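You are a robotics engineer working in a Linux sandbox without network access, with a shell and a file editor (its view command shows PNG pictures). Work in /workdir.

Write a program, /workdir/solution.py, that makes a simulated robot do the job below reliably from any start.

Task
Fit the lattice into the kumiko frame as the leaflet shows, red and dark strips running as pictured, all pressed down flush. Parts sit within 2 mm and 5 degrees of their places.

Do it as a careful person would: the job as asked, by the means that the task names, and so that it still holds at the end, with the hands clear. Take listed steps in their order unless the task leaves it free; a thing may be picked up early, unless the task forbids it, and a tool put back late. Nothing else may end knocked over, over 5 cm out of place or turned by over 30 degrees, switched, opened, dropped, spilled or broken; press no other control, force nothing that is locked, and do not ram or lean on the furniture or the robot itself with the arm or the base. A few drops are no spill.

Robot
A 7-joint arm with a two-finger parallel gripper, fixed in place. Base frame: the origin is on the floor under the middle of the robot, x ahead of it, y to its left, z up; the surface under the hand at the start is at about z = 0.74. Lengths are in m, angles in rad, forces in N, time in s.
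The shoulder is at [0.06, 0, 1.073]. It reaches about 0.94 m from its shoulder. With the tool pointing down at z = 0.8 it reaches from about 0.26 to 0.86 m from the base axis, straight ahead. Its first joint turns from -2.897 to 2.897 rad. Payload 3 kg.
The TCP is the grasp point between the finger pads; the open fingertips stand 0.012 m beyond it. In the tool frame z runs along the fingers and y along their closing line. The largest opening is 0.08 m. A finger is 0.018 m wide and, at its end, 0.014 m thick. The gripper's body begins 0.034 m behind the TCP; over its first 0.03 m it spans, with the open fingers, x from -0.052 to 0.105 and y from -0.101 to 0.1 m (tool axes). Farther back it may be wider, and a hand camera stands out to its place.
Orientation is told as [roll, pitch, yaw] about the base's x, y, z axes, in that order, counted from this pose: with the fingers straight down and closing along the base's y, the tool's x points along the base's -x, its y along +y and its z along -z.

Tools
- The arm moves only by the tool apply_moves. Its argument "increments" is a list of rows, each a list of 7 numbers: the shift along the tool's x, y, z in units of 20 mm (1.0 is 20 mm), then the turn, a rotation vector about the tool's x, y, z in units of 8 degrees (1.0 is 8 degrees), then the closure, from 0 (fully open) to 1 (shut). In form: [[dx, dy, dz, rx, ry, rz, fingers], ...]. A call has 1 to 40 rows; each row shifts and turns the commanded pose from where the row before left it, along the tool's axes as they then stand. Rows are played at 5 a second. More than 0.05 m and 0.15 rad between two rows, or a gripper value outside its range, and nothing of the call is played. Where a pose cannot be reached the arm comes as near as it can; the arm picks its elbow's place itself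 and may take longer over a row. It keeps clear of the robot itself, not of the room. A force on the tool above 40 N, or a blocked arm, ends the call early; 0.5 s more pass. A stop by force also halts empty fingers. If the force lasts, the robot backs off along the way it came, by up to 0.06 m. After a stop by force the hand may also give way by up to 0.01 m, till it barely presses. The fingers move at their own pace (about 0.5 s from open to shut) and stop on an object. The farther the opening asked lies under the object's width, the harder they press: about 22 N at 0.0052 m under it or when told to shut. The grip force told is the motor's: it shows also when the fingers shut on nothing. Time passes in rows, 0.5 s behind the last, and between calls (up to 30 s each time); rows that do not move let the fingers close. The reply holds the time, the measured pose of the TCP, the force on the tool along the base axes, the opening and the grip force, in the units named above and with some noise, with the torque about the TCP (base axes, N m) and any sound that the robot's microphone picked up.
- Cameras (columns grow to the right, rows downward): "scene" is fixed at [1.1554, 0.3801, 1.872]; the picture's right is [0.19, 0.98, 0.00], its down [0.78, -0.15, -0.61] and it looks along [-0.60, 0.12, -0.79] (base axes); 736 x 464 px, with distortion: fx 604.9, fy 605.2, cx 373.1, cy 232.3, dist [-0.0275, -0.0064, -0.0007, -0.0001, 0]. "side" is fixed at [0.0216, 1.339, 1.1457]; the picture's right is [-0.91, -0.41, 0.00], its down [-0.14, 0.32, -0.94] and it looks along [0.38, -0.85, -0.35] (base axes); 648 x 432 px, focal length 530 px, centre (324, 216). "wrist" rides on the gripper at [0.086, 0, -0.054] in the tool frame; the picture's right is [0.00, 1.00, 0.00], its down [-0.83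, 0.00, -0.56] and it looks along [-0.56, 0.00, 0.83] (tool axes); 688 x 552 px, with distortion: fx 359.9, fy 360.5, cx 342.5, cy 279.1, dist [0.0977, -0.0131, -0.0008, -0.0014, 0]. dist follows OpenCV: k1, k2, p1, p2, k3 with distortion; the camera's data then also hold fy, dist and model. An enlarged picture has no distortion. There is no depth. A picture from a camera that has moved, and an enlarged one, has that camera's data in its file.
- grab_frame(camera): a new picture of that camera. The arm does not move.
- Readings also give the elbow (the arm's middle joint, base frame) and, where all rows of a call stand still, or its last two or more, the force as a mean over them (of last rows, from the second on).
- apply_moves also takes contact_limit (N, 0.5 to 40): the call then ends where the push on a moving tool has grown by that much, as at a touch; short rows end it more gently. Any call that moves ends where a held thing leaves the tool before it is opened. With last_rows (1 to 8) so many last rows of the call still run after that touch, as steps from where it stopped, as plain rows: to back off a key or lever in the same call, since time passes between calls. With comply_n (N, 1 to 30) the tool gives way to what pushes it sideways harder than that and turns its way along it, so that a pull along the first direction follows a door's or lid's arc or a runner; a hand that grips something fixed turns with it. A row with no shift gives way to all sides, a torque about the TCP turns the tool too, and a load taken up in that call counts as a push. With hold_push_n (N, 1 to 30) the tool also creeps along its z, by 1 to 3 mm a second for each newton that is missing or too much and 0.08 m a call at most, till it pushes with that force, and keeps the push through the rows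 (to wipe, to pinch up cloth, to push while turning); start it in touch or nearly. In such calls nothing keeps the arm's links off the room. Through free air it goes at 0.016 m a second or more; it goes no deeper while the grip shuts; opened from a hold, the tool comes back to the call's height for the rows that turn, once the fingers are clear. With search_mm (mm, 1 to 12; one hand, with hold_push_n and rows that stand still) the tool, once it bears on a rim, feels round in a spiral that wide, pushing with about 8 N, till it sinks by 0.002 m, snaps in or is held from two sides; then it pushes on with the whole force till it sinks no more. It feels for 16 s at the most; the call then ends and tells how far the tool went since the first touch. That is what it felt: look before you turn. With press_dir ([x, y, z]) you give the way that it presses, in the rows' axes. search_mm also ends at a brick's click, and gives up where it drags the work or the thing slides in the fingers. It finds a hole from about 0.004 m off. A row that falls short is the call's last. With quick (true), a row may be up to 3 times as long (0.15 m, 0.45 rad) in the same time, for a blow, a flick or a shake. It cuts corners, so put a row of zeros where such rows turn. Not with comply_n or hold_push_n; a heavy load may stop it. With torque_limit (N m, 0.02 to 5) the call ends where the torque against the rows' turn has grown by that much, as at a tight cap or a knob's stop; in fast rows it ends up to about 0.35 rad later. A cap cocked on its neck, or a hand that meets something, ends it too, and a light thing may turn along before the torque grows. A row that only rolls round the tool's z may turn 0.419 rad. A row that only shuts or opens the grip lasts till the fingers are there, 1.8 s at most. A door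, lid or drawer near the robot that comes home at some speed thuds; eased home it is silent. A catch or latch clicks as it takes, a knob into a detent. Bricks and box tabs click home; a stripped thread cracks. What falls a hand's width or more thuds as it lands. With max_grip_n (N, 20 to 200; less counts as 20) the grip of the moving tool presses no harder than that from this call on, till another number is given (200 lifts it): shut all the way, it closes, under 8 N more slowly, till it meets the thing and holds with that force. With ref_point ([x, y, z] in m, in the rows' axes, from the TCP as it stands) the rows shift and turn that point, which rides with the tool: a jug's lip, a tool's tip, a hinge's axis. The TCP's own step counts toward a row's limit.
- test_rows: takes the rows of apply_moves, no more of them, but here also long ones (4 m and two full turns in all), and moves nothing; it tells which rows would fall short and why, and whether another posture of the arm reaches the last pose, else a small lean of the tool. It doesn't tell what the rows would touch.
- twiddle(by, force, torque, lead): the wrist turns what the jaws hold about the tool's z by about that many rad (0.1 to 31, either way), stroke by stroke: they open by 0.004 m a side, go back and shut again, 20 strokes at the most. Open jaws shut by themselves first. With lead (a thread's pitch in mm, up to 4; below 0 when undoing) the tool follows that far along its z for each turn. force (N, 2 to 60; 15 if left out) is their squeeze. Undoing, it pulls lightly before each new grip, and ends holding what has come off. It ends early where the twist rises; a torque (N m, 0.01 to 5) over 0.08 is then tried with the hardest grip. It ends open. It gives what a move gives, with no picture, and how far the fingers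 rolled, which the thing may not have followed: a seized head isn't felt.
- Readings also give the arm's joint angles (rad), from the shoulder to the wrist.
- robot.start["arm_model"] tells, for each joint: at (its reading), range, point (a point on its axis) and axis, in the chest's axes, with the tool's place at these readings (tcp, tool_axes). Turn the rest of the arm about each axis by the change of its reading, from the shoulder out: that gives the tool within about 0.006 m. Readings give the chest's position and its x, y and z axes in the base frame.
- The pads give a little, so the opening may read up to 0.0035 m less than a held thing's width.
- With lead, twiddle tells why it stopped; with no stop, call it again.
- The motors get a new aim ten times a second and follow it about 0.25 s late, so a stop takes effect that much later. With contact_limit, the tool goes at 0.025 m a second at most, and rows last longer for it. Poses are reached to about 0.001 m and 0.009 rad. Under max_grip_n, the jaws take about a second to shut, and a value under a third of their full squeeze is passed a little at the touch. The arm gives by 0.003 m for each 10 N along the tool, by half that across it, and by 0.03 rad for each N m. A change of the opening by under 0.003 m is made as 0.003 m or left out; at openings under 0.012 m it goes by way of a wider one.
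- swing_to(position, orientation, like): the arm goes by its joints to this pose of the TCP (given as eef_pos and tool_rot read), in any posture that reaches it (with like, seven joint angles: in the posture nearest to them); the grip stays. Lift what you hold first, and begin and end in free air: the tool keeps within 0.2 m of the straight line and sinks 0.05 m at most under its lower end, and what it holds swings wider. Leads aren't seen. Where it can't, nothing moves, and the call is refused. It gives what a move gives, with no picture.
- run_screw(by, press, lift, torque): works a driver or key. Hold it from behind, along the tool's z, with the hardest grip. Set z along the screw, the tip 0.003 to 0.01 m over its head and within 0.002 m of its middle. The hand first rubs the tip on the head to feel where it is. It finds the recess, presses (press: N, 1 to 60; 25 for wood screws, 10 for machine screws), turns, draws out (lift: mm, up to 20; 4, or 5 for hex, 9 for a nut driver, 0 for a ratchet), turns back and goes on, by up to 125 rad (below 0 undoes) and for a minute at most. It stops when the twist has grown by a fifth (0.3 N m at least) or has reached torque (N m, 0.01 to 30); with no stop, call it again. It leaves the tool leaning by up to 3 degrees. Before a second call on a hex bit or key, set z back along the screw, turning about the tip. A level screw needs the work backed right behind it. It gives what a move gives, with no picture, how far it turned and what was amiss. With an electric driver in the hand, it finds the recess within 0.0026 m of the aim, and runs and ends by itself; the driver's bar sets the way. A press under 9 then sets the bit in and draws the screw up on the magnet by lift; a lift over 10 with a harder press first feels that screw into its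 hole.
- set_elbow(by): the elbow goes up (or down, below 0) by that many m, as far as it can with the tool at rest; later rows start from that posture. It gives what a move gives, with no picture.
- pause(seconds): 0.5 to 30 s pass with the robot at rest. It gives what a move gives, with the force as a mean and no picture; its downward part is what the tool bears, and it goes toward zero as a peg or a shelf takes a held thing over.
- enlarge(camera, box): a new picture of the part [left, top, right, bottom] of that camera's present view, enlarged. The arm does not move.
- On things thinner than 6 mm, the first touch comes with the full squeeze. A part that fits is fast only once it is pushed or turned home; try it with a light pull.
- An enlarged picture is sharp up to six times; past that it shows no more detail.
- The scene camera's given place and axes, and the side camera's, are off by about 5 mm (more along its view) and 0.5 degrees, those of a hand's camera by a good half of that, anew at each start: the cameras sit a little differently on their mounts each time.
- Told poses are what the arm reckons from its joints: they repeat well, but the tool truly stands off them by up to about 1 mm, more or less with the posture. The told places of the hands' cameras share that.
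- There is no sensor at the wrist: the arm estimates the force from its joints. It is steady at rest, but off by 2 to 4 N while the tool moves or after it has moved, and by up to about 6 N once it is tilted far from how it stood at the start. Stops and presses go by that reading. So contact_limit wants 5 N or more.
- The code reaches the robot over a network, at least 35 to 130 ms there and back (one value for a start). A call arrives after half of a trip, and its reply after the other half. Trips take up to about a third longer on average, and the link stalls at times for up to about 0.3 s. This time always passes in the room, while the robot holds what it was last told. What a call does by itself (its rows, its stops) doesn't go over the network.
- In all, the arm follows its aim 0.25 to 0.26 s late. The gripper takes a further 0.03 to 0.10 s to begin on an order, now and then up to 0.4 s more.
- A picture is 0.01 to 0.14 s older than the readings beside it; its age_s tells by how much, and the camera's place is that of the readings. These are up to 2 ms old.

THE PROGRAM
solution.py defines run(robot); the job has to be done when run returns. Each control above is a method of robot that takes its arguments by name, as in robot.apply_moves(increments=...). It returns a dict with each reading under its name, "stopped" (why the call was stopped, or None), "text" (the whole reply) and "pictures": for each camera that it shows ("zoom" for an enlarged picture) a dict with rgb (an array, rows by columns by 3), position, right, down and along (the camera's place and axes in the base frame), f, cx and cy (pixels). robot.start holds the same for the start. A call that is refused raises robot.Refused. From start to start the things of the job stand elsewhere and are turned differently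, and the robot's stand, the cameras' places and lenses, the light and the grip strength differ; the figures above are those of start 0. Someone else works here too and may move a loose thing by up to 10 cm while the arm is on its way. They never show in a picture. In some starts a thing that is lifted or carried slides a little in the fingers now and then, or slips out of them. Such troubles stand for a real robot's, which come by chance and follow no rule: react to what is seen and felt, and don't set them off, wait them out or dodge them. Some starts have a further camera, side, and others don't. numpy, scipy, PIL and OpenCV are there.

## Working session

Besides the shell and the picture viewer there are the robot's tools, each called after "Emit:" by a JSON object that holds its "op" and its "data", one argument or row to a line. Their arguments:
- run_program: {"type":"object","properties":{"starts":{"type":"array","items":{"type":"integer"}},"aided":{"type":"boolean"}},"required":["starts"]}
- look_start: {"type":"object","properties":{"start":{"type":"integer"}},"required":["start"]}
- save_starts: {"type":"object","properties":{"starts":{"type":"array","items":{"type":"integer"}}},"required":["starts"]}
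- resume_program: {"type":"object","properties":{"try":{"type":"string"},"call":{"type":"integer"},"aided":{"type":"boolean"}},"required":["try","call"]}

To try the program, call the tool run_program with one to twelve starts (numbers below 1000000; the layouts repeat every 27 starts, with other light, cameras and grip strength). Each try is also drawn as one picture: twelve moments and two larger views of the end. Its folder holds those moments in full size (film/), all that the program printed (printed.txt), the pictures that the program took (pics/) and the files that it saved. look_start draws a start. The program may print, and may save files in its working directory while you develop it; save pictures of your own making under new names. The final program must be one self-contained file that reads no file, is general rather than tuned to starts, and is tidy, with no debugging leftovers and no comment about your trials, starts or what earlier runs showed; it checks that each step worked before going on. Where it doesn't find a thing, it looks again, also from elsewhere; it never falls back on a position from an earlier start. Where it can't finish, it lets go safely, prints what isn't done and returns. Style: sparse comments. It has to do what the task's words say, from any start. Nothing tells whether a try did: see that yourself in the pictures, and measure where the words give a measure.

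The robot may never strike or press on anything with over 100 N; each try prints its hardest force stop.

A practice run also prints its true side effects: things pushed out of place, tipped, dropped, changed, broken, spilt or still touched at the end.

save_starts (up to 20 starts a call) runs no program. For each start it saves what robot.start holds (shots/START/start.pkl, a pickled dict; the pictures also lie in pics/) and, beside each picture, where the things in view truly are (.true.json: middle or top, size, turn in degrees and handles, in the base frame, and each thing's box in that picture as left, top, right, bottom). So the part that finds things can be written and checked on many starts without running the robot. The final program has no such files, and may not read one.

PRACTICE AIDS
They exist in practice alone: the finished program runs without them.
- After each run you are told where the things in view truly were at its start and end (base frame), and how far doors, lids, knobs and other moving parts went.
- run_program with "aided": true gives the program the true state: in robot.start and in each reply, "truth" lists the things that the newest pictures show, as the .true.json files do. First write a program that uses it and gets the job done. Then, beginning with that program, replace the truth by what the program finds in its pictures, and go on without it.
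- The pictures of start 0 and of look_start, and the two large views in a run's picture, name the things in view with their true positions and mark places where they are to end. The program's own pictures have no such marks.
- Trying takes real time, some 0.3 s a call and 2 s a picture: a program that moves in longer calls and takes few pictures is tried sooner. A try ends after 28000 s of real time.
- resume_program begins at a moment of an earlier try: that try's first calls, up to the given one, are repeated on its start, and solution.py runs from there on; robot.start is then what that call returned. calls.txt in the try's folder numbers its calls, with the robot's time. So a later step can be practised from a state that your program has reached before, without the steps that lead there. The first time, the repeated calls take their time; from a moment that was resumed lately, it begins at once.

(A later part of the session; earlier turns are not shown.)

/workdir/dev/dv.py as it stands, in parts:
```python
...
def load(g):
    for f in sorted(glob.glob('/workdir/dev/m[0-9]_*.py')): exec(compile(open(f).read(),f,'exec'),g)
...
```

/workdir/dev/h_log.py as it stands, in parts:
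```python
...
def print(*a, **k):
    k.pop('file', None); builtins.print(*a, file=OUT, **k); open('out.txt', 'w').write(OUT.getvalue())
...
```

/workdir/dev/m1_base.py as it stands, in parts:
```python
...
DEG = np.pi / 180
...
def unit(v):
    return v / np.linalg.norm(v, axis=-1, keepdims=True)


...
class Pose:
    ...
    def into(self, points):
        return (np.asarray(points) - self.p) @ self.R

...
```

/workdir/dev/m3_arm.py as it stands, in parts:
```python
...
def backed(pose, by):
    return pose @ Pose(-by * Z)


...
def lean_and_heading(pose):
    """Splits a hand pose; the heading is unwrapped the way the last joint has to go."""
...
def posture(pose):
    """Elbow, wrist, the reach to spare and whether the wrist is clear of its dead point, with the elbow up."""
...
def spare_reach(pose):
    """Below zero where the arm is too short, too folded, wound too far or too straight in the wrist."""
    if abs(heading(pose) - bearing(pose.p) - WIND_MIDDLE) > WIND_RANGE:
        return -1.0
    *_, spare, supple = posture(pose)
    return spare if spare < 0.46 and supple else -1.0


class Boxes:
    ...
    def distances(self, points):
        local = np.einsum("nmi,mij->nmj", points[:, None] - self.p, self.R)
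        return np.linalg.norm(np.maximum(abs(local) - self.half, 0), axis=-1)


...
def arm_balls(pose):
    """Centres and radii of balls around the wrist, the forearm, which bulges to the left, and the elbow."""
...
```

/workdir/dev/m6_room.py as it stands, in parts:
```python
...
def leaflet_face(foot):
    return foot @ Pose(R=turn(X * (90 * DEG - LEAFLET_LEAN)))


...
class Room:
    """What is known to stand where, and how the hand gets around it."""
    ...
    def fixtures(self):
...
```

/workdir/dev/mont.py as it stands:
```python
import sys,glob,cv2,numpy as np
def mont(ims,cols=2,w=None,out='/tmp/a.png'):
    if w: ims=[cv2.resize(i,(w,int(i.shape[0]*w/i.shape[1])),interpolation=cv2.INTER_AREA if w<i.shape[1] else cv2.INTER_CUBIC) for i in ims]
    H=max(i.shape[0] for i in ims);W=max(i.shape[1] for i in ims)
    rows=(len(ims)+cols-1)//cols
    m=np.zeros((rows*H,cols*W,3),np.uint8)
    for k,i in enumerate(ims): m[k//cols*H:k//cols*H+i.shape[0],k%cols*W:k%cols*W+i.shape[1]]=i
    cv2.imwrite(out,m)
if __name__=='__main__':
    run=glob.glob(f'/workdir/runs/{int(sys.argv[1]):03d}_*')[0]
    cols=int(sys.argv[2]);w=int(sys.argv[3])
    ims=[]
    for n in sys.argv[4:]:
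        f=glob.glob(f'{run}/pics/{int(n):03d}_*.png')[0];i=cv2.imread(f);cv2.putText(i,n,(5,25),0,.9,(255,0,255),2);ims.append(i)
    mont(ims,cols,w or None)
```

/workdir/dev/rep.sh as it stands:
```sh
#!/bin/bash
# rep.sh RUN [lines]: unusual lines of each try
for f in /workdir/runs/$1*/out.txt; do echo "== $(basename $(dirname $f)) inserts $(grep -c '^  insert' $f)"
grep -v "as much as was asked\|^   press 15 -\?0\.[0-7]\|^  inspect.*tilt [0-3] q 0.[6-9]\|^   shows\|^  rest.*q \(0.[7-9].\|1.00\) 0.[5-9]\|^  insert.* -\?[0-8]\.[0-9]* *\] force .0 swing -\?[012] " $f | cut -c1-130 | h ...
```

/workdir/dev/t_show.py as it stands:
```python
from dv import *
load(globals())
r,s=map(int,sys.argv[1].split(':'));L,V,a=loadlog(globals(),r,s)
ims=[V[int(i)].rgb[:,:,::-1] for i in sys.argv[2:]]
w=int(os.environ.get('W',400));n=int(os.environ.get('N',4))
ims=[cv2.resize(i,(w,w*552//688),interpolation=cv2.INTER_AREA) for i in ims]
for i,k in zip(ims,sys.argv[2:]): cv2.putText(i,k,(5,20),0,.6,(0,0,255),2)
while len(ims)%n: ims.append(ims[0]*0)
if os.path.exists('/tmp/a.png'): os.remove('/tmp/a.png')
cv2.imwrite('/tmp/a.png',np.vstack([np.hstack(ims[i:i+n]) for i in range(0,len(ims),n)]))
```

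Emit:
{"op": "run_program", "data": {
  "starts": [19,12,16,2],
  "aided": true
}}

```text
start 19: the program ran to its end; ended at 825 s after 609 calls; force stops 0; side effects: none; picture: runs/021_start19/film.png
truly, at the start (base frame, m): long lattice bar middle [0.802, 0.037, 0.756], turned 78.0 degrees; short lattice bar middle [0.666, -0.303, 0.756], turned -16.0 degrees; long lattice bar middle [0.745, 0.14, 0.756], turned -91.0 degrees; short lattice bar middle [0.739, -0.446, 0.756], turned 74.0 degrees; red padauk strip middle [0.69, 0.075, 0.756], turned -86.0 degrees; dark walnut strip middle [0.557, -0.365, 0.756], turned 5.0 degrees; red padauk strip middle [0.666, 0.219, 0.756], turned 52.0 degrees; dark walnut strip middle [0.523, -0.427, 0.756], turned 65.0 degrees; red padauk strip middle [0.615, 0.229, 0.756], turned -101.0 degrees; dark walnut strip middle [0.533, -0.163, 0.756], turned -92.0 degrees; red padauk strip middle [0.564, 0.05, 0.756], turned -169.0 degrees; dark walnut strip middle [0.666, -0.5, 0.756], turned -43.0 degrees; red padauk strip middle [0.632, 0.148, 0.756], turned 159.0 degrees; dark walnut strip middle [0.644, -0.392, 0.756], turned 163.0 degrees; oak kumiko frame middle [0.665, -0.115, 0.758], turned -90.0 degrees; kumiko kit board middle [0.675, -0.115, 0.748], turned -90.0 degrees
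truly, at the end (base frame, m): long lattice bar middle [0.694, -0.115, 0.759], turned 90.0 degrees; short lattice bar middle [0.666, -0.087, 0.759], turned 0.0 degrees; long lattice bar middle [0.638, -0.115, 0.759], turned -90.0 degrees; short lattice bar middle [0.666, -0.143, 0.759], turned 0.0 degrees; red padauk strip middle [0.61, -0.171, 0.759], turned -135.0 degrees; dark walnut strip middle [0.666, -0.115, 0.759], turned 45.0 degrees; red padauk strip middle [0.722, -0.171, 0.759], turned -45.0 degrees; dark walnut strip middle [0.722, -0.059, 0.759], turned -45.0 degrees; red padauk strip middle [0.722, -0.06, 0.759], turned -135.0 degrees; dark walnut strip middle [0.61, -0.059, 0.759], turned -135.0 degrees; red padauk strip middle [0.61, -0.059, 0.759], turned 135.0 degrees; dark walnut strip middle [0.61, -0.171, 0.759], turned -45.0 degrees; red padauk strip middle [0.666, -0.115, 0.759], turned 135.0 degrees; dark walnut strip middle [0.722, -0.171, 0.759], turned -135.0 degrees; oak kumiko frame middle [0.666, -0.115, 0.758], turned -90.0 degrees; kumiko kit board middle [0.675, -0.115, 0.748], turned -90.0 degrees

start 12: the program ran to its end; ended at 1735 s after 1244 calls; force stops 0; side effects: none; picture: runs/021_start12/film.png
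truly, at the start (base frame, m): long lattice bar middle [0.646, 0.083, 0.756], turned 170.0 degrees; short lattice bar middle [0.278, 0.518, 0.756], turned 134.0 degrees; long lattice bar middle [0.668, 0.187, 0.756], turned 134.0 degrees; short lattice bar middle [0.282, 0.578, 0.756], turned -29.0 degrees; red padauk strip middle [0.661, 0.272, 0.756], turned 139.0 degrees; dark walnut strip middle [0.369, 0.403, 0.756], turned 98.0 degrees; red padauk strip middle [0.668, 0.305, 0.756], turned 144.0 degrees; dark walnut strip middle [0.359, 0.709, 0.756], turned 118.0 degrees; red padauk strip middle [0.853, 0.173, 0.756], turned 12.0 degrees; dark walnut strip middle [0.285, 0.68, 0.756], turned 132.0 degrees; red padauk strip middle [0.842, 0.319, 0.756], turned -83.0 degrees; dark walnut strip middle [0.492, 0.662, 0.756], turned -61.0 degrees; red padauk strip middle [0.781, 0.216, 0.756], turned -54.0 degrees; dark walnut strip middle [0.374, 0.752, 0.756], turned -50.0 degrees; kumiko leaflet middle [0.345, 0.219, 0.873], turned 134.0 degrees; oak kumiko frame middle [0.544, 0.424, 0.758], turned 135.0 degrees
truly, at the end (base frame, m): long lattice bar middle [0.565, 0.444, 0.759], turned 135.0 degrees; short lattice bar middle [0.525, 0.444, 0.759], turned 45.0 degrees; long lattice bar middle [0.525, 0.405, 0.759], turned 135.0 degrees; short lattice bar middle [0.565, 0.405, 0.759], turned -135.0 degrees; red padauk strip middle [0.465, 0.425, 0.759], turned 180.0 degrees; dark walnut strip middle [0.369, 0.403, 0.756], turned 98.0 degrees; red padauk strip middle [0.545, 0.345, 0.759], turned 90.0 degrees; dark walnut strip middle [0.418, 0.553, 0.756], turned 105.0 degrees; red padauk strip middle [0.624, 0.424, 0.759], turned 0.0 degrees; dark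 walnut strip middle [0.671, 0.297, 0.756], turned 75.0 degrees; red padauk strip middle [0.545, 0.504, 0.759], turned -90.0 degrees; dark walnut strip middle [0.492, 0.662, 0.756], turned -61.0 degrees; red padauk strip middle [0.545, 0.425, 0.759], turned 180.0 degrees; dark walnut strip middle [0.374, 0.752, 0.756], turned -50.0 degrees; oak kumiko frame middle [0.545, 0.424, 0.758], turned 135.0 degrees; kumiko kit board middle [0.537, 0.417, 0.748], turned 135.0 degrees

start 16: the program ran to its end; ended at 785 s after 502 calls; force stops 0; side effects: kumiko red is still touched; picture: runs/021_start16/film.png
truly, at the start (base frame, m): long lattice bar middle [0.837, 0.19, 0.756], turned -89.0 degrees; short lattice bar middle [0.832, -0.409, 0.756], turned -84.0 degrees; long lattice bar middle [0.795, 0.19, 0.756], turned -91.0 degrees; short lattice bar middle [0.788, -0.279, 0.756], turned 82.0 degrees; red padauk strip middle [0.898, 0.176, 0.749], turned 33.0 degrees; dark walnut strip middle [0.874, -0.296, 0.756], turned 105.0 degrees; red padauk strip middle [0.707, 0.09, 0.756], turned 80.0 degrees; dark walnut strip middle [0.685, -0.363, 0.756], turned 4.0 degrees; red padauk strip middle [0.633, 0.159, 0.756], turned 139.0 degrees; dark walnut strip middle [0.546, -0.35, 0.748], turned -137.0 degrees; red padauk strip middle [0.69, 0.334, 0.756], turned 10.0 degrees; dark walnut strip middle [0.67, -0.398, 0.756], turned 18.0 degrees; red padauk strip middle [0.568, 0.056, 0.756], turned -39.0 degrees; dark walnut strip middle [0.606, -0.268, 0.756], turned -64.0 degrees; oak kumiko frame middle [0.715, -0.065, 0.758], turned -90.0 degrees
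truly, at the end (base frame, m): long lattice bar middle [0.744, -0.065, 0.759], turned -90.0 degrees; short lattice bar middle [0.716, -0.093, 0.759], turned -180.0 degrees; long lattice bar middle [0.688, -0.065, 0.759], turned -90.0 degrees; short lattice bar middle [0.716, -0.037, 0.759], turned 0.0 degrees; red padauk strip middle [0.91, 0.187, 0.876], turned 0.0 degrees; dark walnut strip middle [0.874, -0.296, 0.756], turned 105.0 degrees; red padauk strip middle [0.772, -0.121, 0.759], turned -45.0 degrees; dark walnut strip middle [0.685, -0.363, 0.756], turned 4.0 degrees; red padauk strip middle [0.716, -0.066, 0.759], turned -45.0 degrees; dark walnut strip middle [0.546, -0.35, 0.748], turned -137.0 degrees; red padauk strip middle [0.66, -0.01, 0.759], turned -45.0 degrees; dark walnut strip middle [0.67, -0.398, 0.756], turned 18.0 degrees; red padauk strip middle [0.772, -0.009, 0.759], turned -135.0 degrees; dark walnut strip middle [0.606, -0.268, 0.756], turned -64.0 degrees; kumiko leaflet middle [1.0, -0.065, 0.873], turned -90.0 degrees; kumiko kit board middle [0.725, -0.065, 0.748], turned -90.0 degrees

start 2: the program ran to its end; ended at 1558 s after 1106 calls; force stops 0; side effects: none; picture: runs/021_start2/film.png
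truly, at the start (base frame, m): long lattice bar middle [0.639, 0.158, 0.756], turned 136.0 degrees; short lattice bar middle [0.186, 0.524, 0.75], turned 156.0 degrees; long lattice bar middle [0.597, 0.14, 0.756], turned 136.0 degrees; short lattice bar middle [0.239, 0.638, 0.756], turned -8.0 degrees; red padauk strip middle [0.561, 0.255, 0.756], turned -146.0 degrees; dark walnut strip middle [0.462, 0.649, 0.756], turned 14.0 degrees; red padauk strip middle [0.723, 0.158, 0.756], turned -110.0 degrees; dark walnut strip middle [0.607, 0.549, 0.756], turned -42.0 degrees; red padauk strip middle [0.691, 0.368, 0.756], turned 68.0 degrees; dark walnut strip middle [0.655, 0.477, 0.756], turned -46.0 degrees; red padauk strip middle [0.856, 0.322, 0.756], turned 9.0 degrees; dark walnut strip middle [0.345, 0.703, 0.756], turned 151.0 degrees; red padauk strip middle [0.75, 0.329, 0.756], turned -107.0 degrees; dark walnut strip middle [0.453, 0.721, 0.756], turned -94.0 degrees; kumiko leaflet middle [0.327, 0.23, 0.873], turned 134.0 degrees; oak kumiko frame middle [0.544, 0.424, 0.758], turned 135.0 degrees
truly, at the end (base frame, m): long lattice bar middle [0.525, 0.405, 0.759], turned 135.0 degrees; short lattice bar middle [0.526, 0.444, 0.759], turned -135.0 degrees; long lattice bar middle [0.565, 0.444, 0.759], turned 135.0 degrees; short lattice bar middle [0.565, 0.405, 0.759], turned -135.0 degrees; red padauk strip middle [0.624, 0.425, 0.759], turned 0.0 degrees; dark walnut strip middle [0.466, 0.425, 0.759], turned 90.0 degrees; red padauk strip middle [0.545, 0.425, 0.759], turned 180.0 degrees; dark walnut strip middle [0.545, 0.425, 0.759], turned -90.0 degrees; red padauk strip middle [0.466, 0.425, 0.759], turned 180.0 degrees; dark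 walnut strip middle [0.545, 0.504, 0.759], turned 0.0 degrees; red padauk strip middle [0.546, 0.504, 0.759], turned 90.0 degrees; dark walnut strip middle [0.545, 0.345, 0.759], turned 0.0 degrees; red padauk strip middle [0.545, 0.346, 0.759], turned -90.0 degrees; dark walnut strip middle [0.624, 0.425, 0.759], turned -90.0 degrees; oak kumiko frame middle [0.545, 0.425, 0.758], turned 135.0 degrees; kumiko kit board middle [0.538, 0.417, 0.748], turned 135.0 degrees
```

```bash
cd /workdir; dev/rep.sh 021 32
```

```text
== 021_start12 inserts 31
survey [3, 3, 5, 5] leaflet [ -5. 190. -26.] 12
  rest 23 q 0.98 0.39 [ 0.4  0.2 -1.2] [-0.1  0.1 -0.2] 0.0056
Trying again: the short bar is not where it was. [118] 36
survey [0, 1, 5, 5] leaflet [ -4. 190. -26.] 46
  stage short bar [ 1. -1.  0.  0.  0.  0.]
Trying again: the red strip is not seen in its place. [275] 82
survey [0, 1, 3, 5] leaflet [ -4. 190. -26.] 94
  stage red strip [ 1.     1.     0.     0.    -0.314  0.   ]
Trying again: the fingers met something. [335] 106
survey [0, 0, 2, 5] leaflet [ -4. 190. -26.] 116
  stage red strip [1.   1.   0.   0.14 0.   0.  ]
  inspect red strip [-359.  -30.  -10.] tilt 4 q 0.63 123
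  stage red strip [ 1.     1.    -0.012  0.    -0.314  0.   ]
  insert dark strip [-0.32  0.08 -9.09] force 10 swing -16 [464] 146
  insert dark strip [-0.11 -0.04 -9.38] force 10 swing -16 [485] 149
  insert dark strip [-0.17 -0.2  -9.09] force 10 swing -16 [503] 152
Trying again: the dark strip does not go in. [504] 153
survey [0, 1, 0, 5] leaflet [ -4. 190. -26.] 165
  insert dark strip [-0.38 -0.07 -8.59] force 10 swing -15 [547] 171
  insert dark strip [-0.27  0.11 -8.81] force 10 swing -15 [559] 174
  insert dark strip [-0.54 -0.06 -9.3 ] force 10 swing -16 [571] 177
Trying again: the dark strip does not go in. [572] 178
survey [0, 0, 0, 5] leaflet [ -6. 190. -26.] 190
  insert dark strip [-0.26 -0.16 -8.77] force 10 swing -16 [616] 196
  insert dark strip [ 0.22 -0.18 -9.6 ] force 10 swing -16 [639] 199
  insert dark strip [ 0.37 -0.24 -9.48] force 10 swing -16 [651] 202
Trying again: the dark strip does not go in. [652] 203
survey [0, 1, 0, 5] leaflet [ -4. 190. -26.] 215
  insert dark strip [-0.41  0.06 -9.21] force 10 swing -15 [699] 221
  insert dark strip [ 0.17 -0.12 -8.97] force 10 swing -16 [712] 224
  insert dark strip [-0.44 -0.24 -9.27] force 10 swing -16 [725] 227
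Trying again: the dark strip does not go in. [726] 228
== 021_start16 inserts 8
survey [2, 2, 5, 5] leaflet [ -1. 190. -26.] 12
   press 15 0.89 None
   press 25 0.79 None
  stage long bar [1.   1.   0.   0.14 0.   0.  ]
  stage short bar [ 1.    -1.    -0.037  0.384  0.157  0.   ]
  inspect red strip [-240.  184.  -17.] tilt 97 q 0.79 83
  stage red strip [ 2.    -1.     0.023 -0.262  0.    -0.349]
Trying again: the red strip is not in the fingers. [335] 84
survey [0, 0, 1, 4] leaflet [ -1. 190. -26.] 94
  inspect red strip [-247.  180.  -17.] tilt 98 q 0.81 97
  stage red strip [ 2.    -1.     0.023 -0.349  0.    -0.349]
Trying again: the red strip is not in the fingers. [360] 98
survey [0, 0, 1, 4] leaflet [ -1. 190. -26.] 108
  inspect red strip [-256.  190.  -18.] tilt 94 q 0.83 111
  stage red strip [ 2.    -1.     0.012 -0.349  0.    -0.349]
Trying again: no free spot on the mat. [385] 112
Trying again: no free spot on the mat. [386] 112
Trying again: no free spot on the mat. [387] 112
Trying again: no free spot on the mat. [388] 112
Trying again: no free spot on the mat. [389] 112
Not done (a red strip could not be fitted); still to fit: red strip, dark strip, dark strip, dark strip, dark strip, dark strip.
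Traceback (most recent call last):
  File "solution.py", line 1702, in run
    job.build()
    ~~~~~~~~~^^
  File "solution.py", line 1694, in build
    self.fill(self.todo[0])
    ~~~~~~~~~^^^^^^^^^^^^^^
  File "solution.py", line 1689, in fill
    raise Trouble(f"a {place.kind.name} could not be fitted")
<run_path>.Trouble: a red strip could not be fitted

== 021_start19 inserts 14
survey [2, 2, 5, 5] leaflet [  1. 188. -27.] 12
  stage long bar [1.    1.    0.    0.    0.314 0.   ]
  stage short bar [1.    1.    0.    0.    0.157 0.   ]
The lattice is fitted and pressed flush.
END [481] 825.1
== 021_start2 inserts 19
survey [3, 2, 5, 5] leaflet [ 17. 196. -27.] 12
  inspect short bar [323. 184. -17.] tilt 99 q 0.72 36
  stage short bar [2.    1.    0.    0.262 0.    0.   ]
  inspect short bar [299. 120. -15.] tilt 90 q 0.86 40
  stand_up brink [ 0.   -0.23 -0.  ] [[35 35]] at [ 0.18 -0.05  0.36] gap 0.0051 42
  stage red strip [1. 1. 0. 0. 0. 0.]
  stage red strip [ 1.     1.    -0.012  0.384  0.     0.   ]
   STOP stopped in row 4: the arm was blocked (forearm on something  ['restage', 'take', 'go', 'play']
Trying again: the fingers met something. [335] 90
survey [0, 0, 0, 5] leaflet [ 17. 196. -27.] 100
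Trying again: no red strip is in sight. [351] 100
survey [1, 0, 1, 5] leaflet [ 17. 197. -27.] 110
  stage red strip [1.    1.    0.    0.524 0.    0.   ]
  insert dark strip [-0.08 -0.15 -8.97] force 10 swing -16 [442] 128
  insert dark strip [-0.06 -0.27 -9.3 ] force 10 swing -16 [454] 131
  insert dark strip [-0.52 -0.09 -9.71] force 10 swing -16 [464] 134
Trying again: the dark strip does not go in. [465] 135
survey [0, 0, 0, 5] leaflet [ 17. 195. -27.] 147
  insert dark strip [-0.1  -0.15 -8.67] force 10 swing -16 [506] 153
  insert dark strip [-0.53 -0.06 -8.69] force 10 swing -16 [516] 156
  insert dark strip [-0.84  0.16 -9.17] force 10 swing 0 [537] 159
   STOP stopped in row 13: the held thing left the tool; the command ['rest_on_rim', 'travel', 'go', 'play']
Trying again: stopped on the way: stopped in row 13: the held thing left the tool; the commanded pose is now the measured one. [59
survey [0, 0, 0, 3] leaflet [ 17. 195. -27.] 185
  stage dark strip [ 1.    -1.     0.012 -0.14   0.     0.   ]
  stage dark strip [ 1.     1.    -0.023  0.     0.     0.   ]
Trying again: the fingers met something. [700] 209
survey [0, 0, 0, 1] leaflet [ 19. 197. -27.] 219
  stage dark strip [ 1.     1.    -0.023 -0.14   0.     0.   ]
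Trying again: the fingers met something. [718] 223
survey [0, 0, 0, 1] leaflet [ 16. 195. -27.] 233
  shove dark strip [-28.   1.   0.]
```

View /workdir/runs/021_start19/film.png

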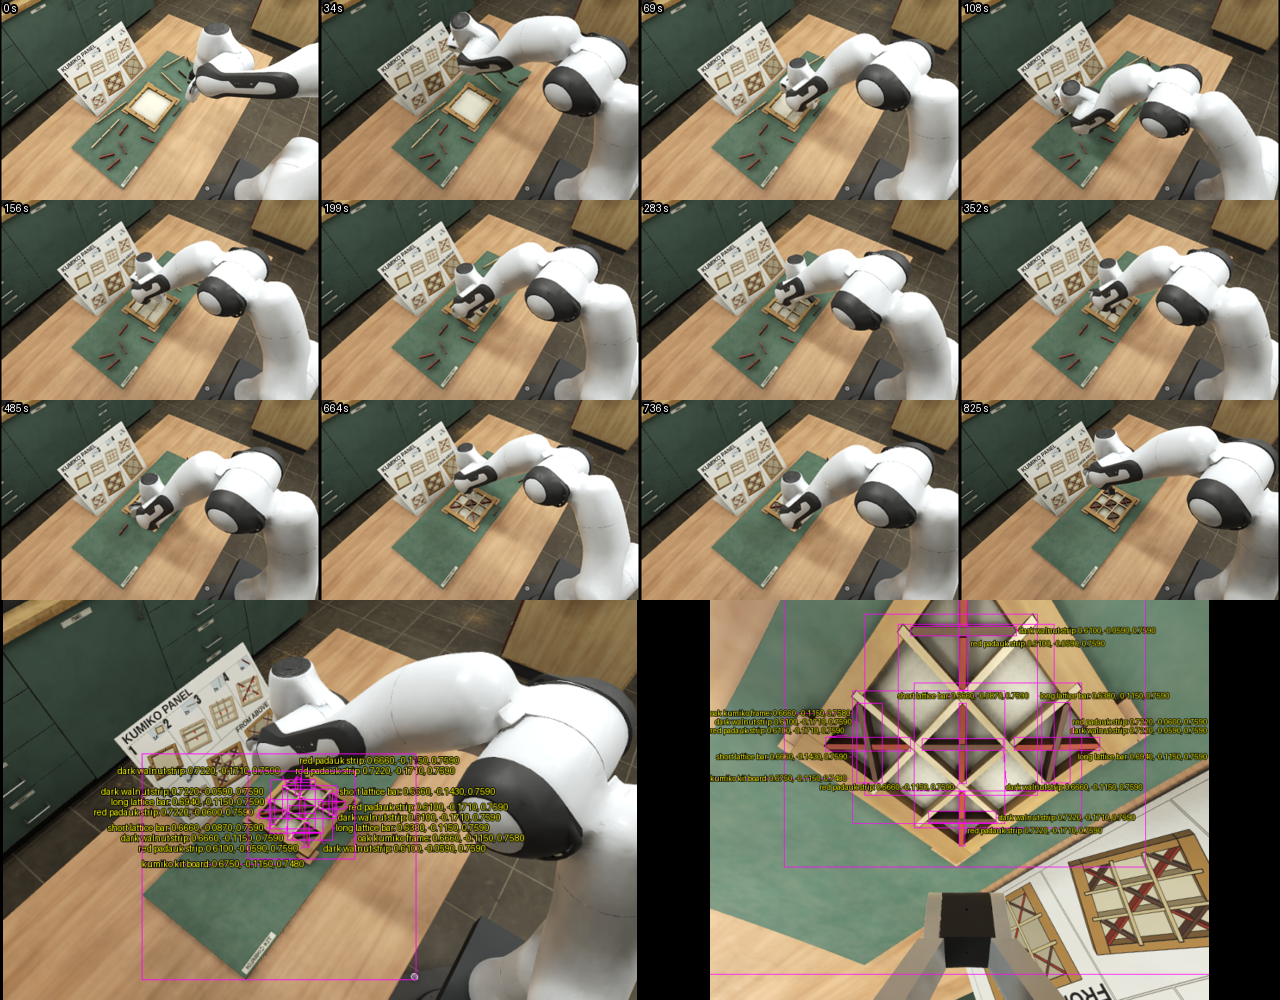

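```bash
cd /workdir/dev; grep "insert dark" ../runs/021_start19/out.txt; grep -n "shows" ../runs/021_start12/out.txt | head -12;  W=500 N=3 python3 t_show.py 21:12 144 145 146 80 81 152
```

```text
  insert dark strip [ 0.13  0.11 -8.56] force 10 swing 0 [347] 94
  insert dark strip [-0.06 -0.3  -8.46] force 10 swing 0 [380] 102
  insert dark strip [ 0.07 -0.16 -8.3 ] force 10 swing 0 [409] 110
  insert dark strip [ 0.2  -0.06 -8.7 ] force 10 swing 0 [439] 118
  insert dark strip [-0.18  0.16 -7.09] force 10 swing 0 [474] 126
7:   shows long bar [[77 78]] pale [ 0.  -0.2 -0.1]
13:   shows long bar [[78 78]] pale [ 0. -0. -0.]
19:   shows short bar [[78 78]] pale [ 0.   0.3 -0. ]
29:   shows short bar [[78 78]] pale [-0.4  0.3 -0. ]
34:   shows red strip [[38 44]] red [-0.2 -0.3  0.1]
39:   shows red strip [[41 44]] red [-0.   0.3  0. ]
44:   shows red strip [[ 6 44]] red [ 0.1 -0.4  0. ]
45:   shows red strip [[ 6 44]] red [ 0.1 -0.4  0. ]
47:   shows red strip [[ 9 44]] red [-0.2  0.5 -0.1]
48:   shows red strip [[ 6 44]] red [ 0.2 -0.3  0. ]
54:   shows red strip [[36 44]] red [ 0.4 -0.8  0.1]
65:   shows red strip [[41 44]] red [ 0.1 -1.1  0. ]
```

View /tmp/a.png

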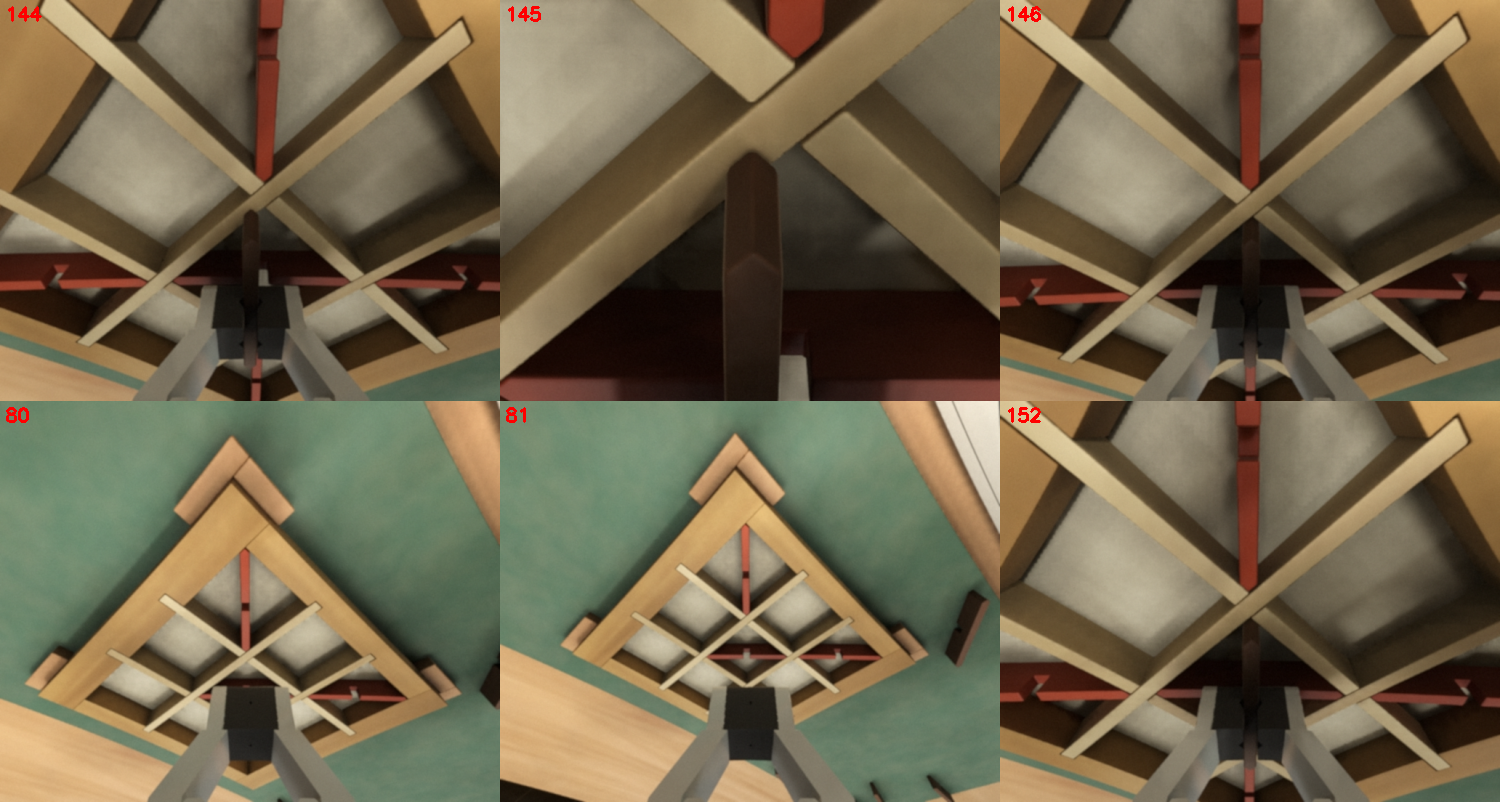

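```bash
cd /workdir/dev; sed -n '/insert dark strip \[-0.84/,$p' ../runs/021_start2/out.txt | grep -v "press 15 -\?0\|shows\|rest" | cut -c1-140 | head -50; grep -n "blocked\|left the tool" ../runs/021_start2/calls.txt | cut -c1-250; cat ../runs/021_start2/printed.txt | head -5; sed -n 405,412p ../runs/021_start2/calls.txt | cut -c1-200
```

```text
  insert dark strip [-0.84  0.16 -9.17] force 10 swing 0 [537] 159
  inspect dark strip [ 217. -100.  -11.] tilt 0 q 0.96 164
  insert dark strip [ 0.03  0.1  -8.57] force 10 swing 0 [576] 167
  inspect dark strip [338. -55. -11.] tilt 0 q 0.90 172
Trying again: stopped on the way: stopped in row 13: the held thing left the tool; the commanded pose is now the measured one. [593] 173
survey [0, 0, 0, 3] leaflet [ 17. 195. -27.] 185
  inspect dark strip [136.   1. -11.] tilt 0 q 0.90 188
  insert dark strip [-0.2   0.51 -8.52] force 10 swing 0 [636] 191
  inspect dark strip [ 275. -144.  -11.] tilt 0 q 0.87 196
  stage dark strip [ 1.    -1.     0.012 -0.14   0.     0.   ]
  inspect dark strip [271. -89. -10.] tilt 0 q 0.92 200
  insert dark strip [-0.02  0.2  -7.67] force 10 swing 0 [685] 203
  inspect dark strip [ -41. -116.  -10.] tilt 0 q 0.89 208
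  stage dark strip [ 1.     1.    -0.023  0.     0.     0.   ]
Trying again: the fingers met something. [700] 209
survey [0, 0, 0, 1] leaflet [ 19. 197. -27.] 219
  inspect dark strip [ -41. -116.  -11.] tilt 0 q 0.84 222
  stage dark strip [ 1.     1.    -0.023 -0.14   0.     0.   ]
Trying again: the fingers met something. [718] 223
survey [0, 0, 0, 1] leaflet [ 16. 195. -27.] 233
  inspect dark strip [ -40. -117.  -11.] tilt 0 q 0.94 236
  shove dark strip [-28.   1.   0.]
  inspect dark strip [ -64. -116.  -11.] tilt 0 q 0.91 240
  stage dark strip [1.    1.    0.023 0.    0.    0.   ]
Trying again: the fingers met something. [744] 241
survey [0, 0, 0, 1] leaflet [ 16. 195. -27.] 251
  inspect dark strip [ -64. -116.  -11.] tilt 0 q 0.79 254
  stage dark strip [0. 1. 0. 0. 0. 0.]
   STOP stopped in row 1: the held thing left the tool; the commande ['set_down', 'settle', 'go', 'play']
Trying again: the dark strip slipped out. [772] 255
survey [0, 2, 0, 0] leaflet [ 16. 195. -27.] 265
Trying again: no dark strip is in sight. [784] 265
survey [0, 0, 0, 1] leaflet [ 18. 197. -27.] 275
  inspect dark strip [-179.  -89.  -11.] tilt 0 q 0.96 278
  insert dark strip [-0.15  0.   -7.7 ] force 10 swing 0 [815] 281
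The lattice is fitted and pressed flush.
END [823] 1558.1
405 596.2 s apply_moves
406 599.7 s apply_moves
407 599.8 s grab_frame
408 601.5 s apply_moves
409 602.9 s apply_moves
410 604.3 s apply_moves
411 607.9 s apply_moves
412 608.6 s apply_moves
```

```bash
cd /workdir/dev; W=500 N=3 python3 t_show.py 21:2 207 208 222 240 254 89; cat > t_tr.py <<'P'
from dv import *
load(globals())
r,s=map(int,sys.argv[1].split(':'));L=pickle.load(open(f'/workdir/runs/{r:03d}_start{s}/log.pkl','rb'));kit=Pose(*L['kit'])
for n in map(int,sys.argv[2:]):
    for p,R,el,q,f,k in [t for t in L['track'] if t[5]==n][:int(os.environ.get('K',7))]:
        t=Pose(p,R);l,h=lean_and_heading(t)
        print(n,np.round(kit.into(p)*1e3,1),'lean',np.round(l@kit.R/DEG)[:2],'hd %.0f'%((h-kit.yaw)/DEG),'F',np.round(f,1),'spare %.0f'%(spare_reach(t)*1e3),'elb',np.round((el-posture(t)[0])*1e3))
P
python3 t_tr.py 21:2 209 223 241 90
```

```text
209 [ -17.2 -116.2   15.7] lean [ 0. -0.] hd -1 F [-0.4  0.   0. ] spare 42 elb [ 6. -8. -1.]
209 [ -17.6 -116.5   16.6] lean [ 0. -0.] hd -1 F [-0.5 -0.9  0.6] spare 41 elb [ 6. -8. -1.]
209 [ -17.3 -117.1   12. ] lean [ 0. -0.] hd -1 F [-1.4 -1.2 -0.3] spare 40 elb [ 7. -8. -1.]
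209 [ -17.5 -116.6   31.4] lean [ 0. -0.] hd -1 F [ 0.  -1.1  0.5] spare 43 elb [ 7. -9.  0.]
209 [-362.4  -58.9  216.4] lean [ 0. 23.] hd -1 F [-0.2 -1.   0. ] spare 27 elb [-3.  9. -1.]
223 [ -16.7 -115.4   17.2] lean [-1. -8.] hd -1 F [-0.3 -0.8  0.5] spare 42 elb [ 23. -29.  -5.]
223 [ -17.  -116.9   17.2] lean [-1. -8.] hd -1 F [-0.7 -0.3  0.2] spare 40 elb [ 22. -29.  -5.]
223 [ -16.9 -116.9   13.3] lean [-0. -8.] hd -1 F [-1.4 -1.6  0. ] spare 40 elb [ 23. -29.  -5.]
223 [ -18.7 -115.7   32.2] lean [-0. -8.] hd -1 F [-0.7 -0.7 -1.2] spare 43 elb [ 23. -30.  -5.]
223 [-361.8   59.1  215.7] lean [ 0. 23.] hd -1 F [ 0.8 -1.2 -0.2] spare 129 elb [ 2. -5.  0.]
241 [ -40.3 -115.    15.8] lean [ 0. -0.] hd -182 F [-0.8 -0.8  1.3] spare 41 elb [-20.  25.  -4.]
241 [ -40.1 -116.5   15.5] lean [ 0. -0.] hd -182 F [-0.4  0.1 -0.1] spare 39 elb [-20.  25.  -4.]
241 [ -40.2 -116.8   16. ] lean [ 0. -0.] hd -182 F [-0.9 -0.5 -0.2] spare 39 elb [-20.  25.  -4.]
241 [ -39.9 -116.9   11.8] lean [ 0. -0.] hd -182 F [ 0.  -1.   1.1] spare 38 elb [-20.  24.  -4.]
241 [ -40.8 -116.2   31.9] lean [ 0. -0.] hd -182 F [-1.1 -0.6 -0.4] spare 41 elb [-20.  25.  -5.]
241 [-362.8  -59.6  216.7] lean [ 1. 23.] hd -2 F [-0.8 -2.3  0.9] spare 26 elb [ 1. -3.  0.]
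90 [-280.7 -134.3   17.8] lean [-17.  13.] hd 54 F [0.3 0.8 1.1] spare 24 elb [ 12. -30.  -8.]
90 [-281.9 -134.7   17.5] lean [-17.  13.] hd 54 F [ 0.6 -0.3 -0.3] spare 23 elb [ 11. -30.  -7.]
90 [-290.3 -135.8   23.5] lean [-18.  14.] hd 53 F [ 1.2 -1.2 -1.1] spare 22 elb [ 11. -29.  -7.]
90 [-285.9 -129.1   41.2] lean [-18.  14.] hd 53 F [-0.7 -1.3  0.8] spare 32 elb [ 13. -33.  -7.]
90 [-376.8   -1.3  229. ] lean [-10.   7.] hd 54 F [-0.7 -0.2  0. ] spare 73 elb [ 13. -54. -10.]
90 [-377.    -1.1  229.1] lean [-10.   7.] hd 54 F [-0.3 -1.1  1.2] spare 73 elb [  8. -36.  -4.]
```

View /tmp/a.png

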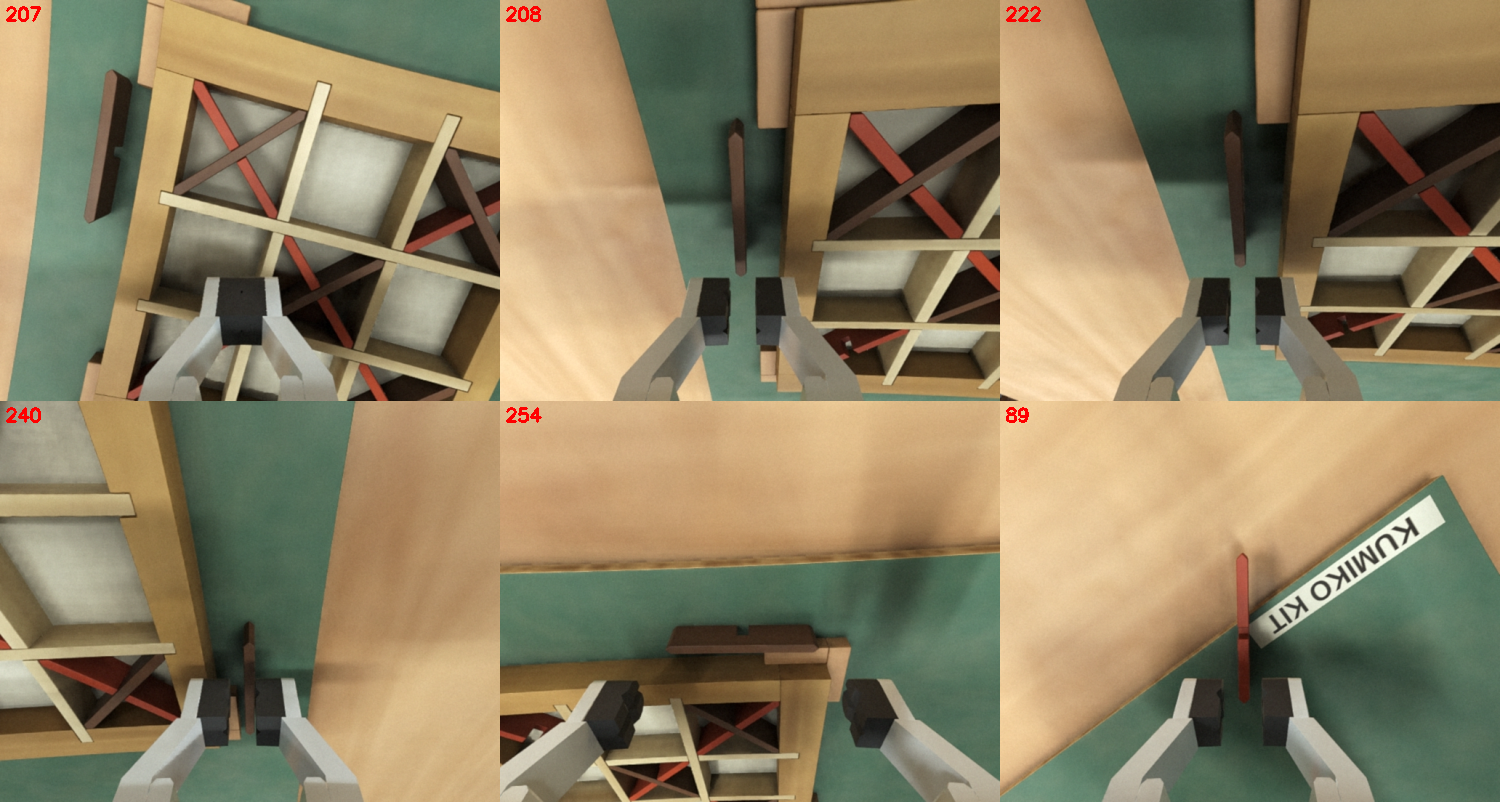

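```bash
cd /workdir/dev; grep -h "forearm" ../runs/021_start2/*.txt | head -3 | cut -c1-300; cat > t_blk.py <<'P'
from dv import *
load(globals())
def report(r,s,n,which,more=0):
    L=pickle.load(open(f'/workdir/runs/{r:03d}_start{s}/log.pkl','rb'));room=Room(None);room.kit=Pose(*L['kit']);room.leaflet=Pose(*L['leaflet'])
    p,R,el,q,f,k=[t for t in L['track'] if t[5]==n][which];t=backed(Pose(p,R),-more)
    ob=Boxes(room.fixtures()[2:3]);c,rad=arm_balls(t);print('q',np.round(q,2),'spare',round(spare_reach(t)*1e3));print(np.round((ob.distances(c)[:,0]-rad)*1e3))
    e,w,*_=posture(t);face=leaflet_face(room.leaflet);top=face.out(np.c_[np.linspace(-.21,.21,85),np.full(85,.306),np.zeros(85)])
    x=unit(w-e);left=unit(np.cross(Z,x));up=np.cross(x,left);loc=(top-e)@np.stack([x,left,up],1)
    print('edge in elbow axes',np.round(loc[abs(loc[:,1])<.13][::6]*1e3).tolist())
for more in (0,.006,.012,.018): report(21,2,90,1,more)
P
python3 t_blk.py; python3 - <<'P'
import pickle
out,model=pickle.load(open('/workdir/runs/020_start0/arm.pkl','rb'));print(model)
P
```

```text
   STOP stopped in row 4: the arm was blocked (forearm on something  ['restage', 'take', 'go', 'play']
q [ 0.22  1.25  0.31  0.95 -0.6   0.64 -2.6 ] spare 23
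[287. 298. 307. 208. 216. 225. 184. 192. 201. 158. 167. 175. 130. 109. 102.  37.  36.  41.  45.  55.  67.]
edge in elbow axes [[68.0, -105.0, -78.0], [58.0, -77.0, -83.0], [48.0, -49.0, -87.0], [38.0, -21.0, -92.0], [27.0, 7.0, -96.0], [17.0, 34.0, -100.0], [7.0, 62.0, -105.0], [-3.0, 90.0, -109.0], [-13.0, 118.0, -114.0]]
q [ 0.22  1.25  0.31  0.95 -0.6   0.64 -2.6 ] spare 20
[286. 297. 306. 207. 215. 224. 182. 190. 199. 156. 164. 173. 127. 106.  96.  28.  28.  32.  38.  48.  61.]
edge in elbow axes [[63.0, -105.0, -71.0], [53.0, -77.0, -75.0], [43.0, -49.0, -80.0], [33.0, -21.0, -84.0], [22.0, 7.0, -88.0], [12.0, 35.0, -93.0], [2.0, 62.0, -97.0], [-8.0, 90.0, -102.0], [-18.0, 118.0, -106.0]]
q [ 0.22  1.25  0.31  0.95 -0.6   0.64 -2.6 ] spare 17
[285. 295. 305. 206. 214. 223. 180. 189. 197. 153. 162. 171. 124. 102.  89.  18.  18.  24.  30.  41.  55.]
edge in elbow axes [[59.0, -105.0, -63.0], [48.0, -77.0, -67.0], [38.0, -49.0, -72.0], [28.0, -21.0, -76.0], [17.0, 7.0, -80.0], [7.0, 35.0, -84.0], [-3.0, 63.0, -89.0], [-13.0, 90.0, -93.0], [-24.0, 118.0, -97.0]]
q [ 0.22  1.25  0.31  0.95 -0.6   0.64 -2.6 ] spare 13
[285. 294. 303. 205. 213. 222. 178. 187. 196. 151. 159. 168. 120.  97.  82.   8.   8.  15.  22.  34.  49.]
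edge in elbow axes [[54.0, -105.0, -54.0], [43.0, -77.0, -58.0], [33.0, -49.0, -63.0], [23.0, -21.0, -67.0], [12.0, 7.0, -71.0], [2.0, 35.0, -75.0], [-8.0, 63.0, -79.0], [-19.0, 90.0, -83.0], [-29.0, 118.0, -88.0]]
{'at': [1.10375, -0.49393, 0.02112, 2.66442, 0.01187, 0.9711, 1.11474], 'range': [[-2.86234, 2.86234], [-1.72788, 1.72788], [-2.86234, 2.86234], [0.10472, 3.03687], [-2.86234, 2.86234], [-0.57596, 3.12414], [-3.64774, 2.07694]], 'point': [[0.06, 0.0, 0.0], [0.06, 0.0, 0.0], [-0.0075, -0.1338, 0.2782], [0.0237, -0.0682, 0.3173], [0.1826, 0.2588, 0.1687], [0.1826, 0.2588, 0.1687], [0.2213, 0.3379, 0.0617]], 'axis': [[0.0, 0.0, 1.0], [-0.8929, 0.4502, 0.0], [-0.2135, -0.4234, 0.8804], [-0.9011, 0.4335, -0.01], [0.363, 0.7415, -0.5643], [-0.8982, 0.4396, -0.0002], [0.0002, 0.0, -1.0]], 'slides': [False, False, False, False, False, False, False], 'tcp': [0.2214, 0.3379, -0.0383], 'tool_axes': [[-1.0, -0.001, -0.0002], [-0.001, 1.0, 0.0], [0.0002, 0.0, -1.0]]}
```

```bash
cd /workdir/dev; W=500 N=3 python3 t_show.py 21:16 81 82 83 96 97 111;  K=9 python3 t_tr.py 21:16 84 98 112
```

```text
84 [-222.1  161.6   16.2] lean [13. 10.] hd 101 F [-0.1 -2.8 -0.5] spare 16 elb [-4. 20. -4.]
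84 [-222.7  162.8   16.1] lean [13. 10.] hd 101 F [-0.1 -3.1  0.1] spare 15 elb [-4. 20. -4.]
84 [-221.5  162.9   15.8] lean [13. 10.] hd 101 F [-1.5 -1.7 -0.4] spare 15 elb [-4. 19. -4.]
84 [-221.3  163.    16.2] lean [13. 10.] hd 102 F [-2.3 -1.1  0.6] spare 15 elb [-4. 19. -3.]
84 [-224.9  166.8   -0.4] lean [13. 10.] hd 102 F [-0.9 -2.1  2.5] spare 8 elb [-2. 15. -4.]
84 [-224.5  167.     1.1] lean [13. 10.] hd 102 F [-0.6 -3.2  5.1] spare 8 elb [-3. 14. -5.]
84 [-224.6  167.1    1.1] lean [13. 10.] hd 102 F [-0.2 -3.   4.8] spare 8 elb [-3. 14. -4.]
84 [-224.5  166.8    1.2] lean [13. 10.] hd 102 F [-0.2 -1.2  0.2] spare 8 elb [-3. 14. -3.]
84 [-220.7  160.7   22.9] lean [13. 10.] hd 102 F [-1.3 -2.4 -1.6] spare 18 elb [-4. 20. -4.]
98 [-227.5  157.7   17.2] lean [18. 12.] hd 102 F [ 0.1 -2.1 -0.4] spare 30 elb [-6. 28. -6.]
98 [-227.6  156.4   16.5] lean [18. 12.] hd 102 F [ 0.  -1.8  0. ] spare 32 elb [-6. 29. -5.]
98 [-231.4  162.7    0.1] lean [18. 12.] hd 102 F [-0.7 -1.5  2.2] spare 22 elb [-5. 25. -6.]
98 [-231.4  162.6   -0.4] lean [18. 12.] hd 102 F [-0.1 -2.   2.5] spare 22 elb [-5. 25. -5.]
98 [-231.4  162.6   -0.4] lean [18. 12.] hd 102 F [-0.2 -1.9  2.2] spare 22 elb [-5. 25. -5.]
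98 [-231.4  162.6   -0.4] lean [18. 12.] hd 102 F [ 0.  -2.   1.4] spare 22 elb [-5. 25. -5.]
98 [-226.3  154.3   22.1] lean [18. 12.] hd 102 F [-1.  -1.6 -1.6] spare 35 elb [-6. 30. -5.]
98 [-222.5  148.2   40.9] lean [18. 12.] hd 102 F [-1.5 -3.  -1.1] spare 44 elb [-6. 32. -5.]
98 [-363.5   72.   216.6] lean [-5. 22.] hd 12 F [-1.4  0.2  1.8] spare 23 elb [-8. 32. -7.]
112 [-248.7  174.4   10. ] lean [20.  4.] hd 89 F [-1.1 -0.2 -2. ] spare 12 elb [ -9.  32. -10.]
112 [-248.4  173.7    9.6] lean [20.  4.] hd 89 F [-1.4 -0.6 -1.8] spare 12 elb [ -9.  33. -10.]
112 [-248.2  173.7   10.7] lean [20.  4.] hd 89 F [-1.1 -0.9 -1.3] spare 12 elb [ -9.  33. -10.]
112 [-249.5  180.5   -6.7] lean [20.  4.] hd 89 F [-1.7 -1.4 -1.3] spare 2 elb [-4. 15. -7.]
112 [-249.5  180.3   -7. ] lean [20.  4.] hd 89 F [-1.9 -1.6 -1.8] spare 2 elb [-5. 15. -8.]
112 [-249.5  180.3   -7. ] lean [20.  4.] hd 89 F [-2.1 -1.2 -2. ] spare 2 elb [-5. 15. -8.]
112 [-249.5  180.2   17.6] lean [20.  4.] hd 89 F [-2.7 -1.3 -2.1] spare 7 elb [-7. 25. -9.]
112 [-250.3  180.1   37.6] lean [20.  4.] hd 89 F [-0.2 -0.7 -2.8] spare 10 elb [-8. 30. -9.]
112 [-250.   179.8   57.6] lean [20.  4.] hd 89 F [-0.7 -1.1 -2.1] spare 13 elb [-9. 33. -9.]
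```

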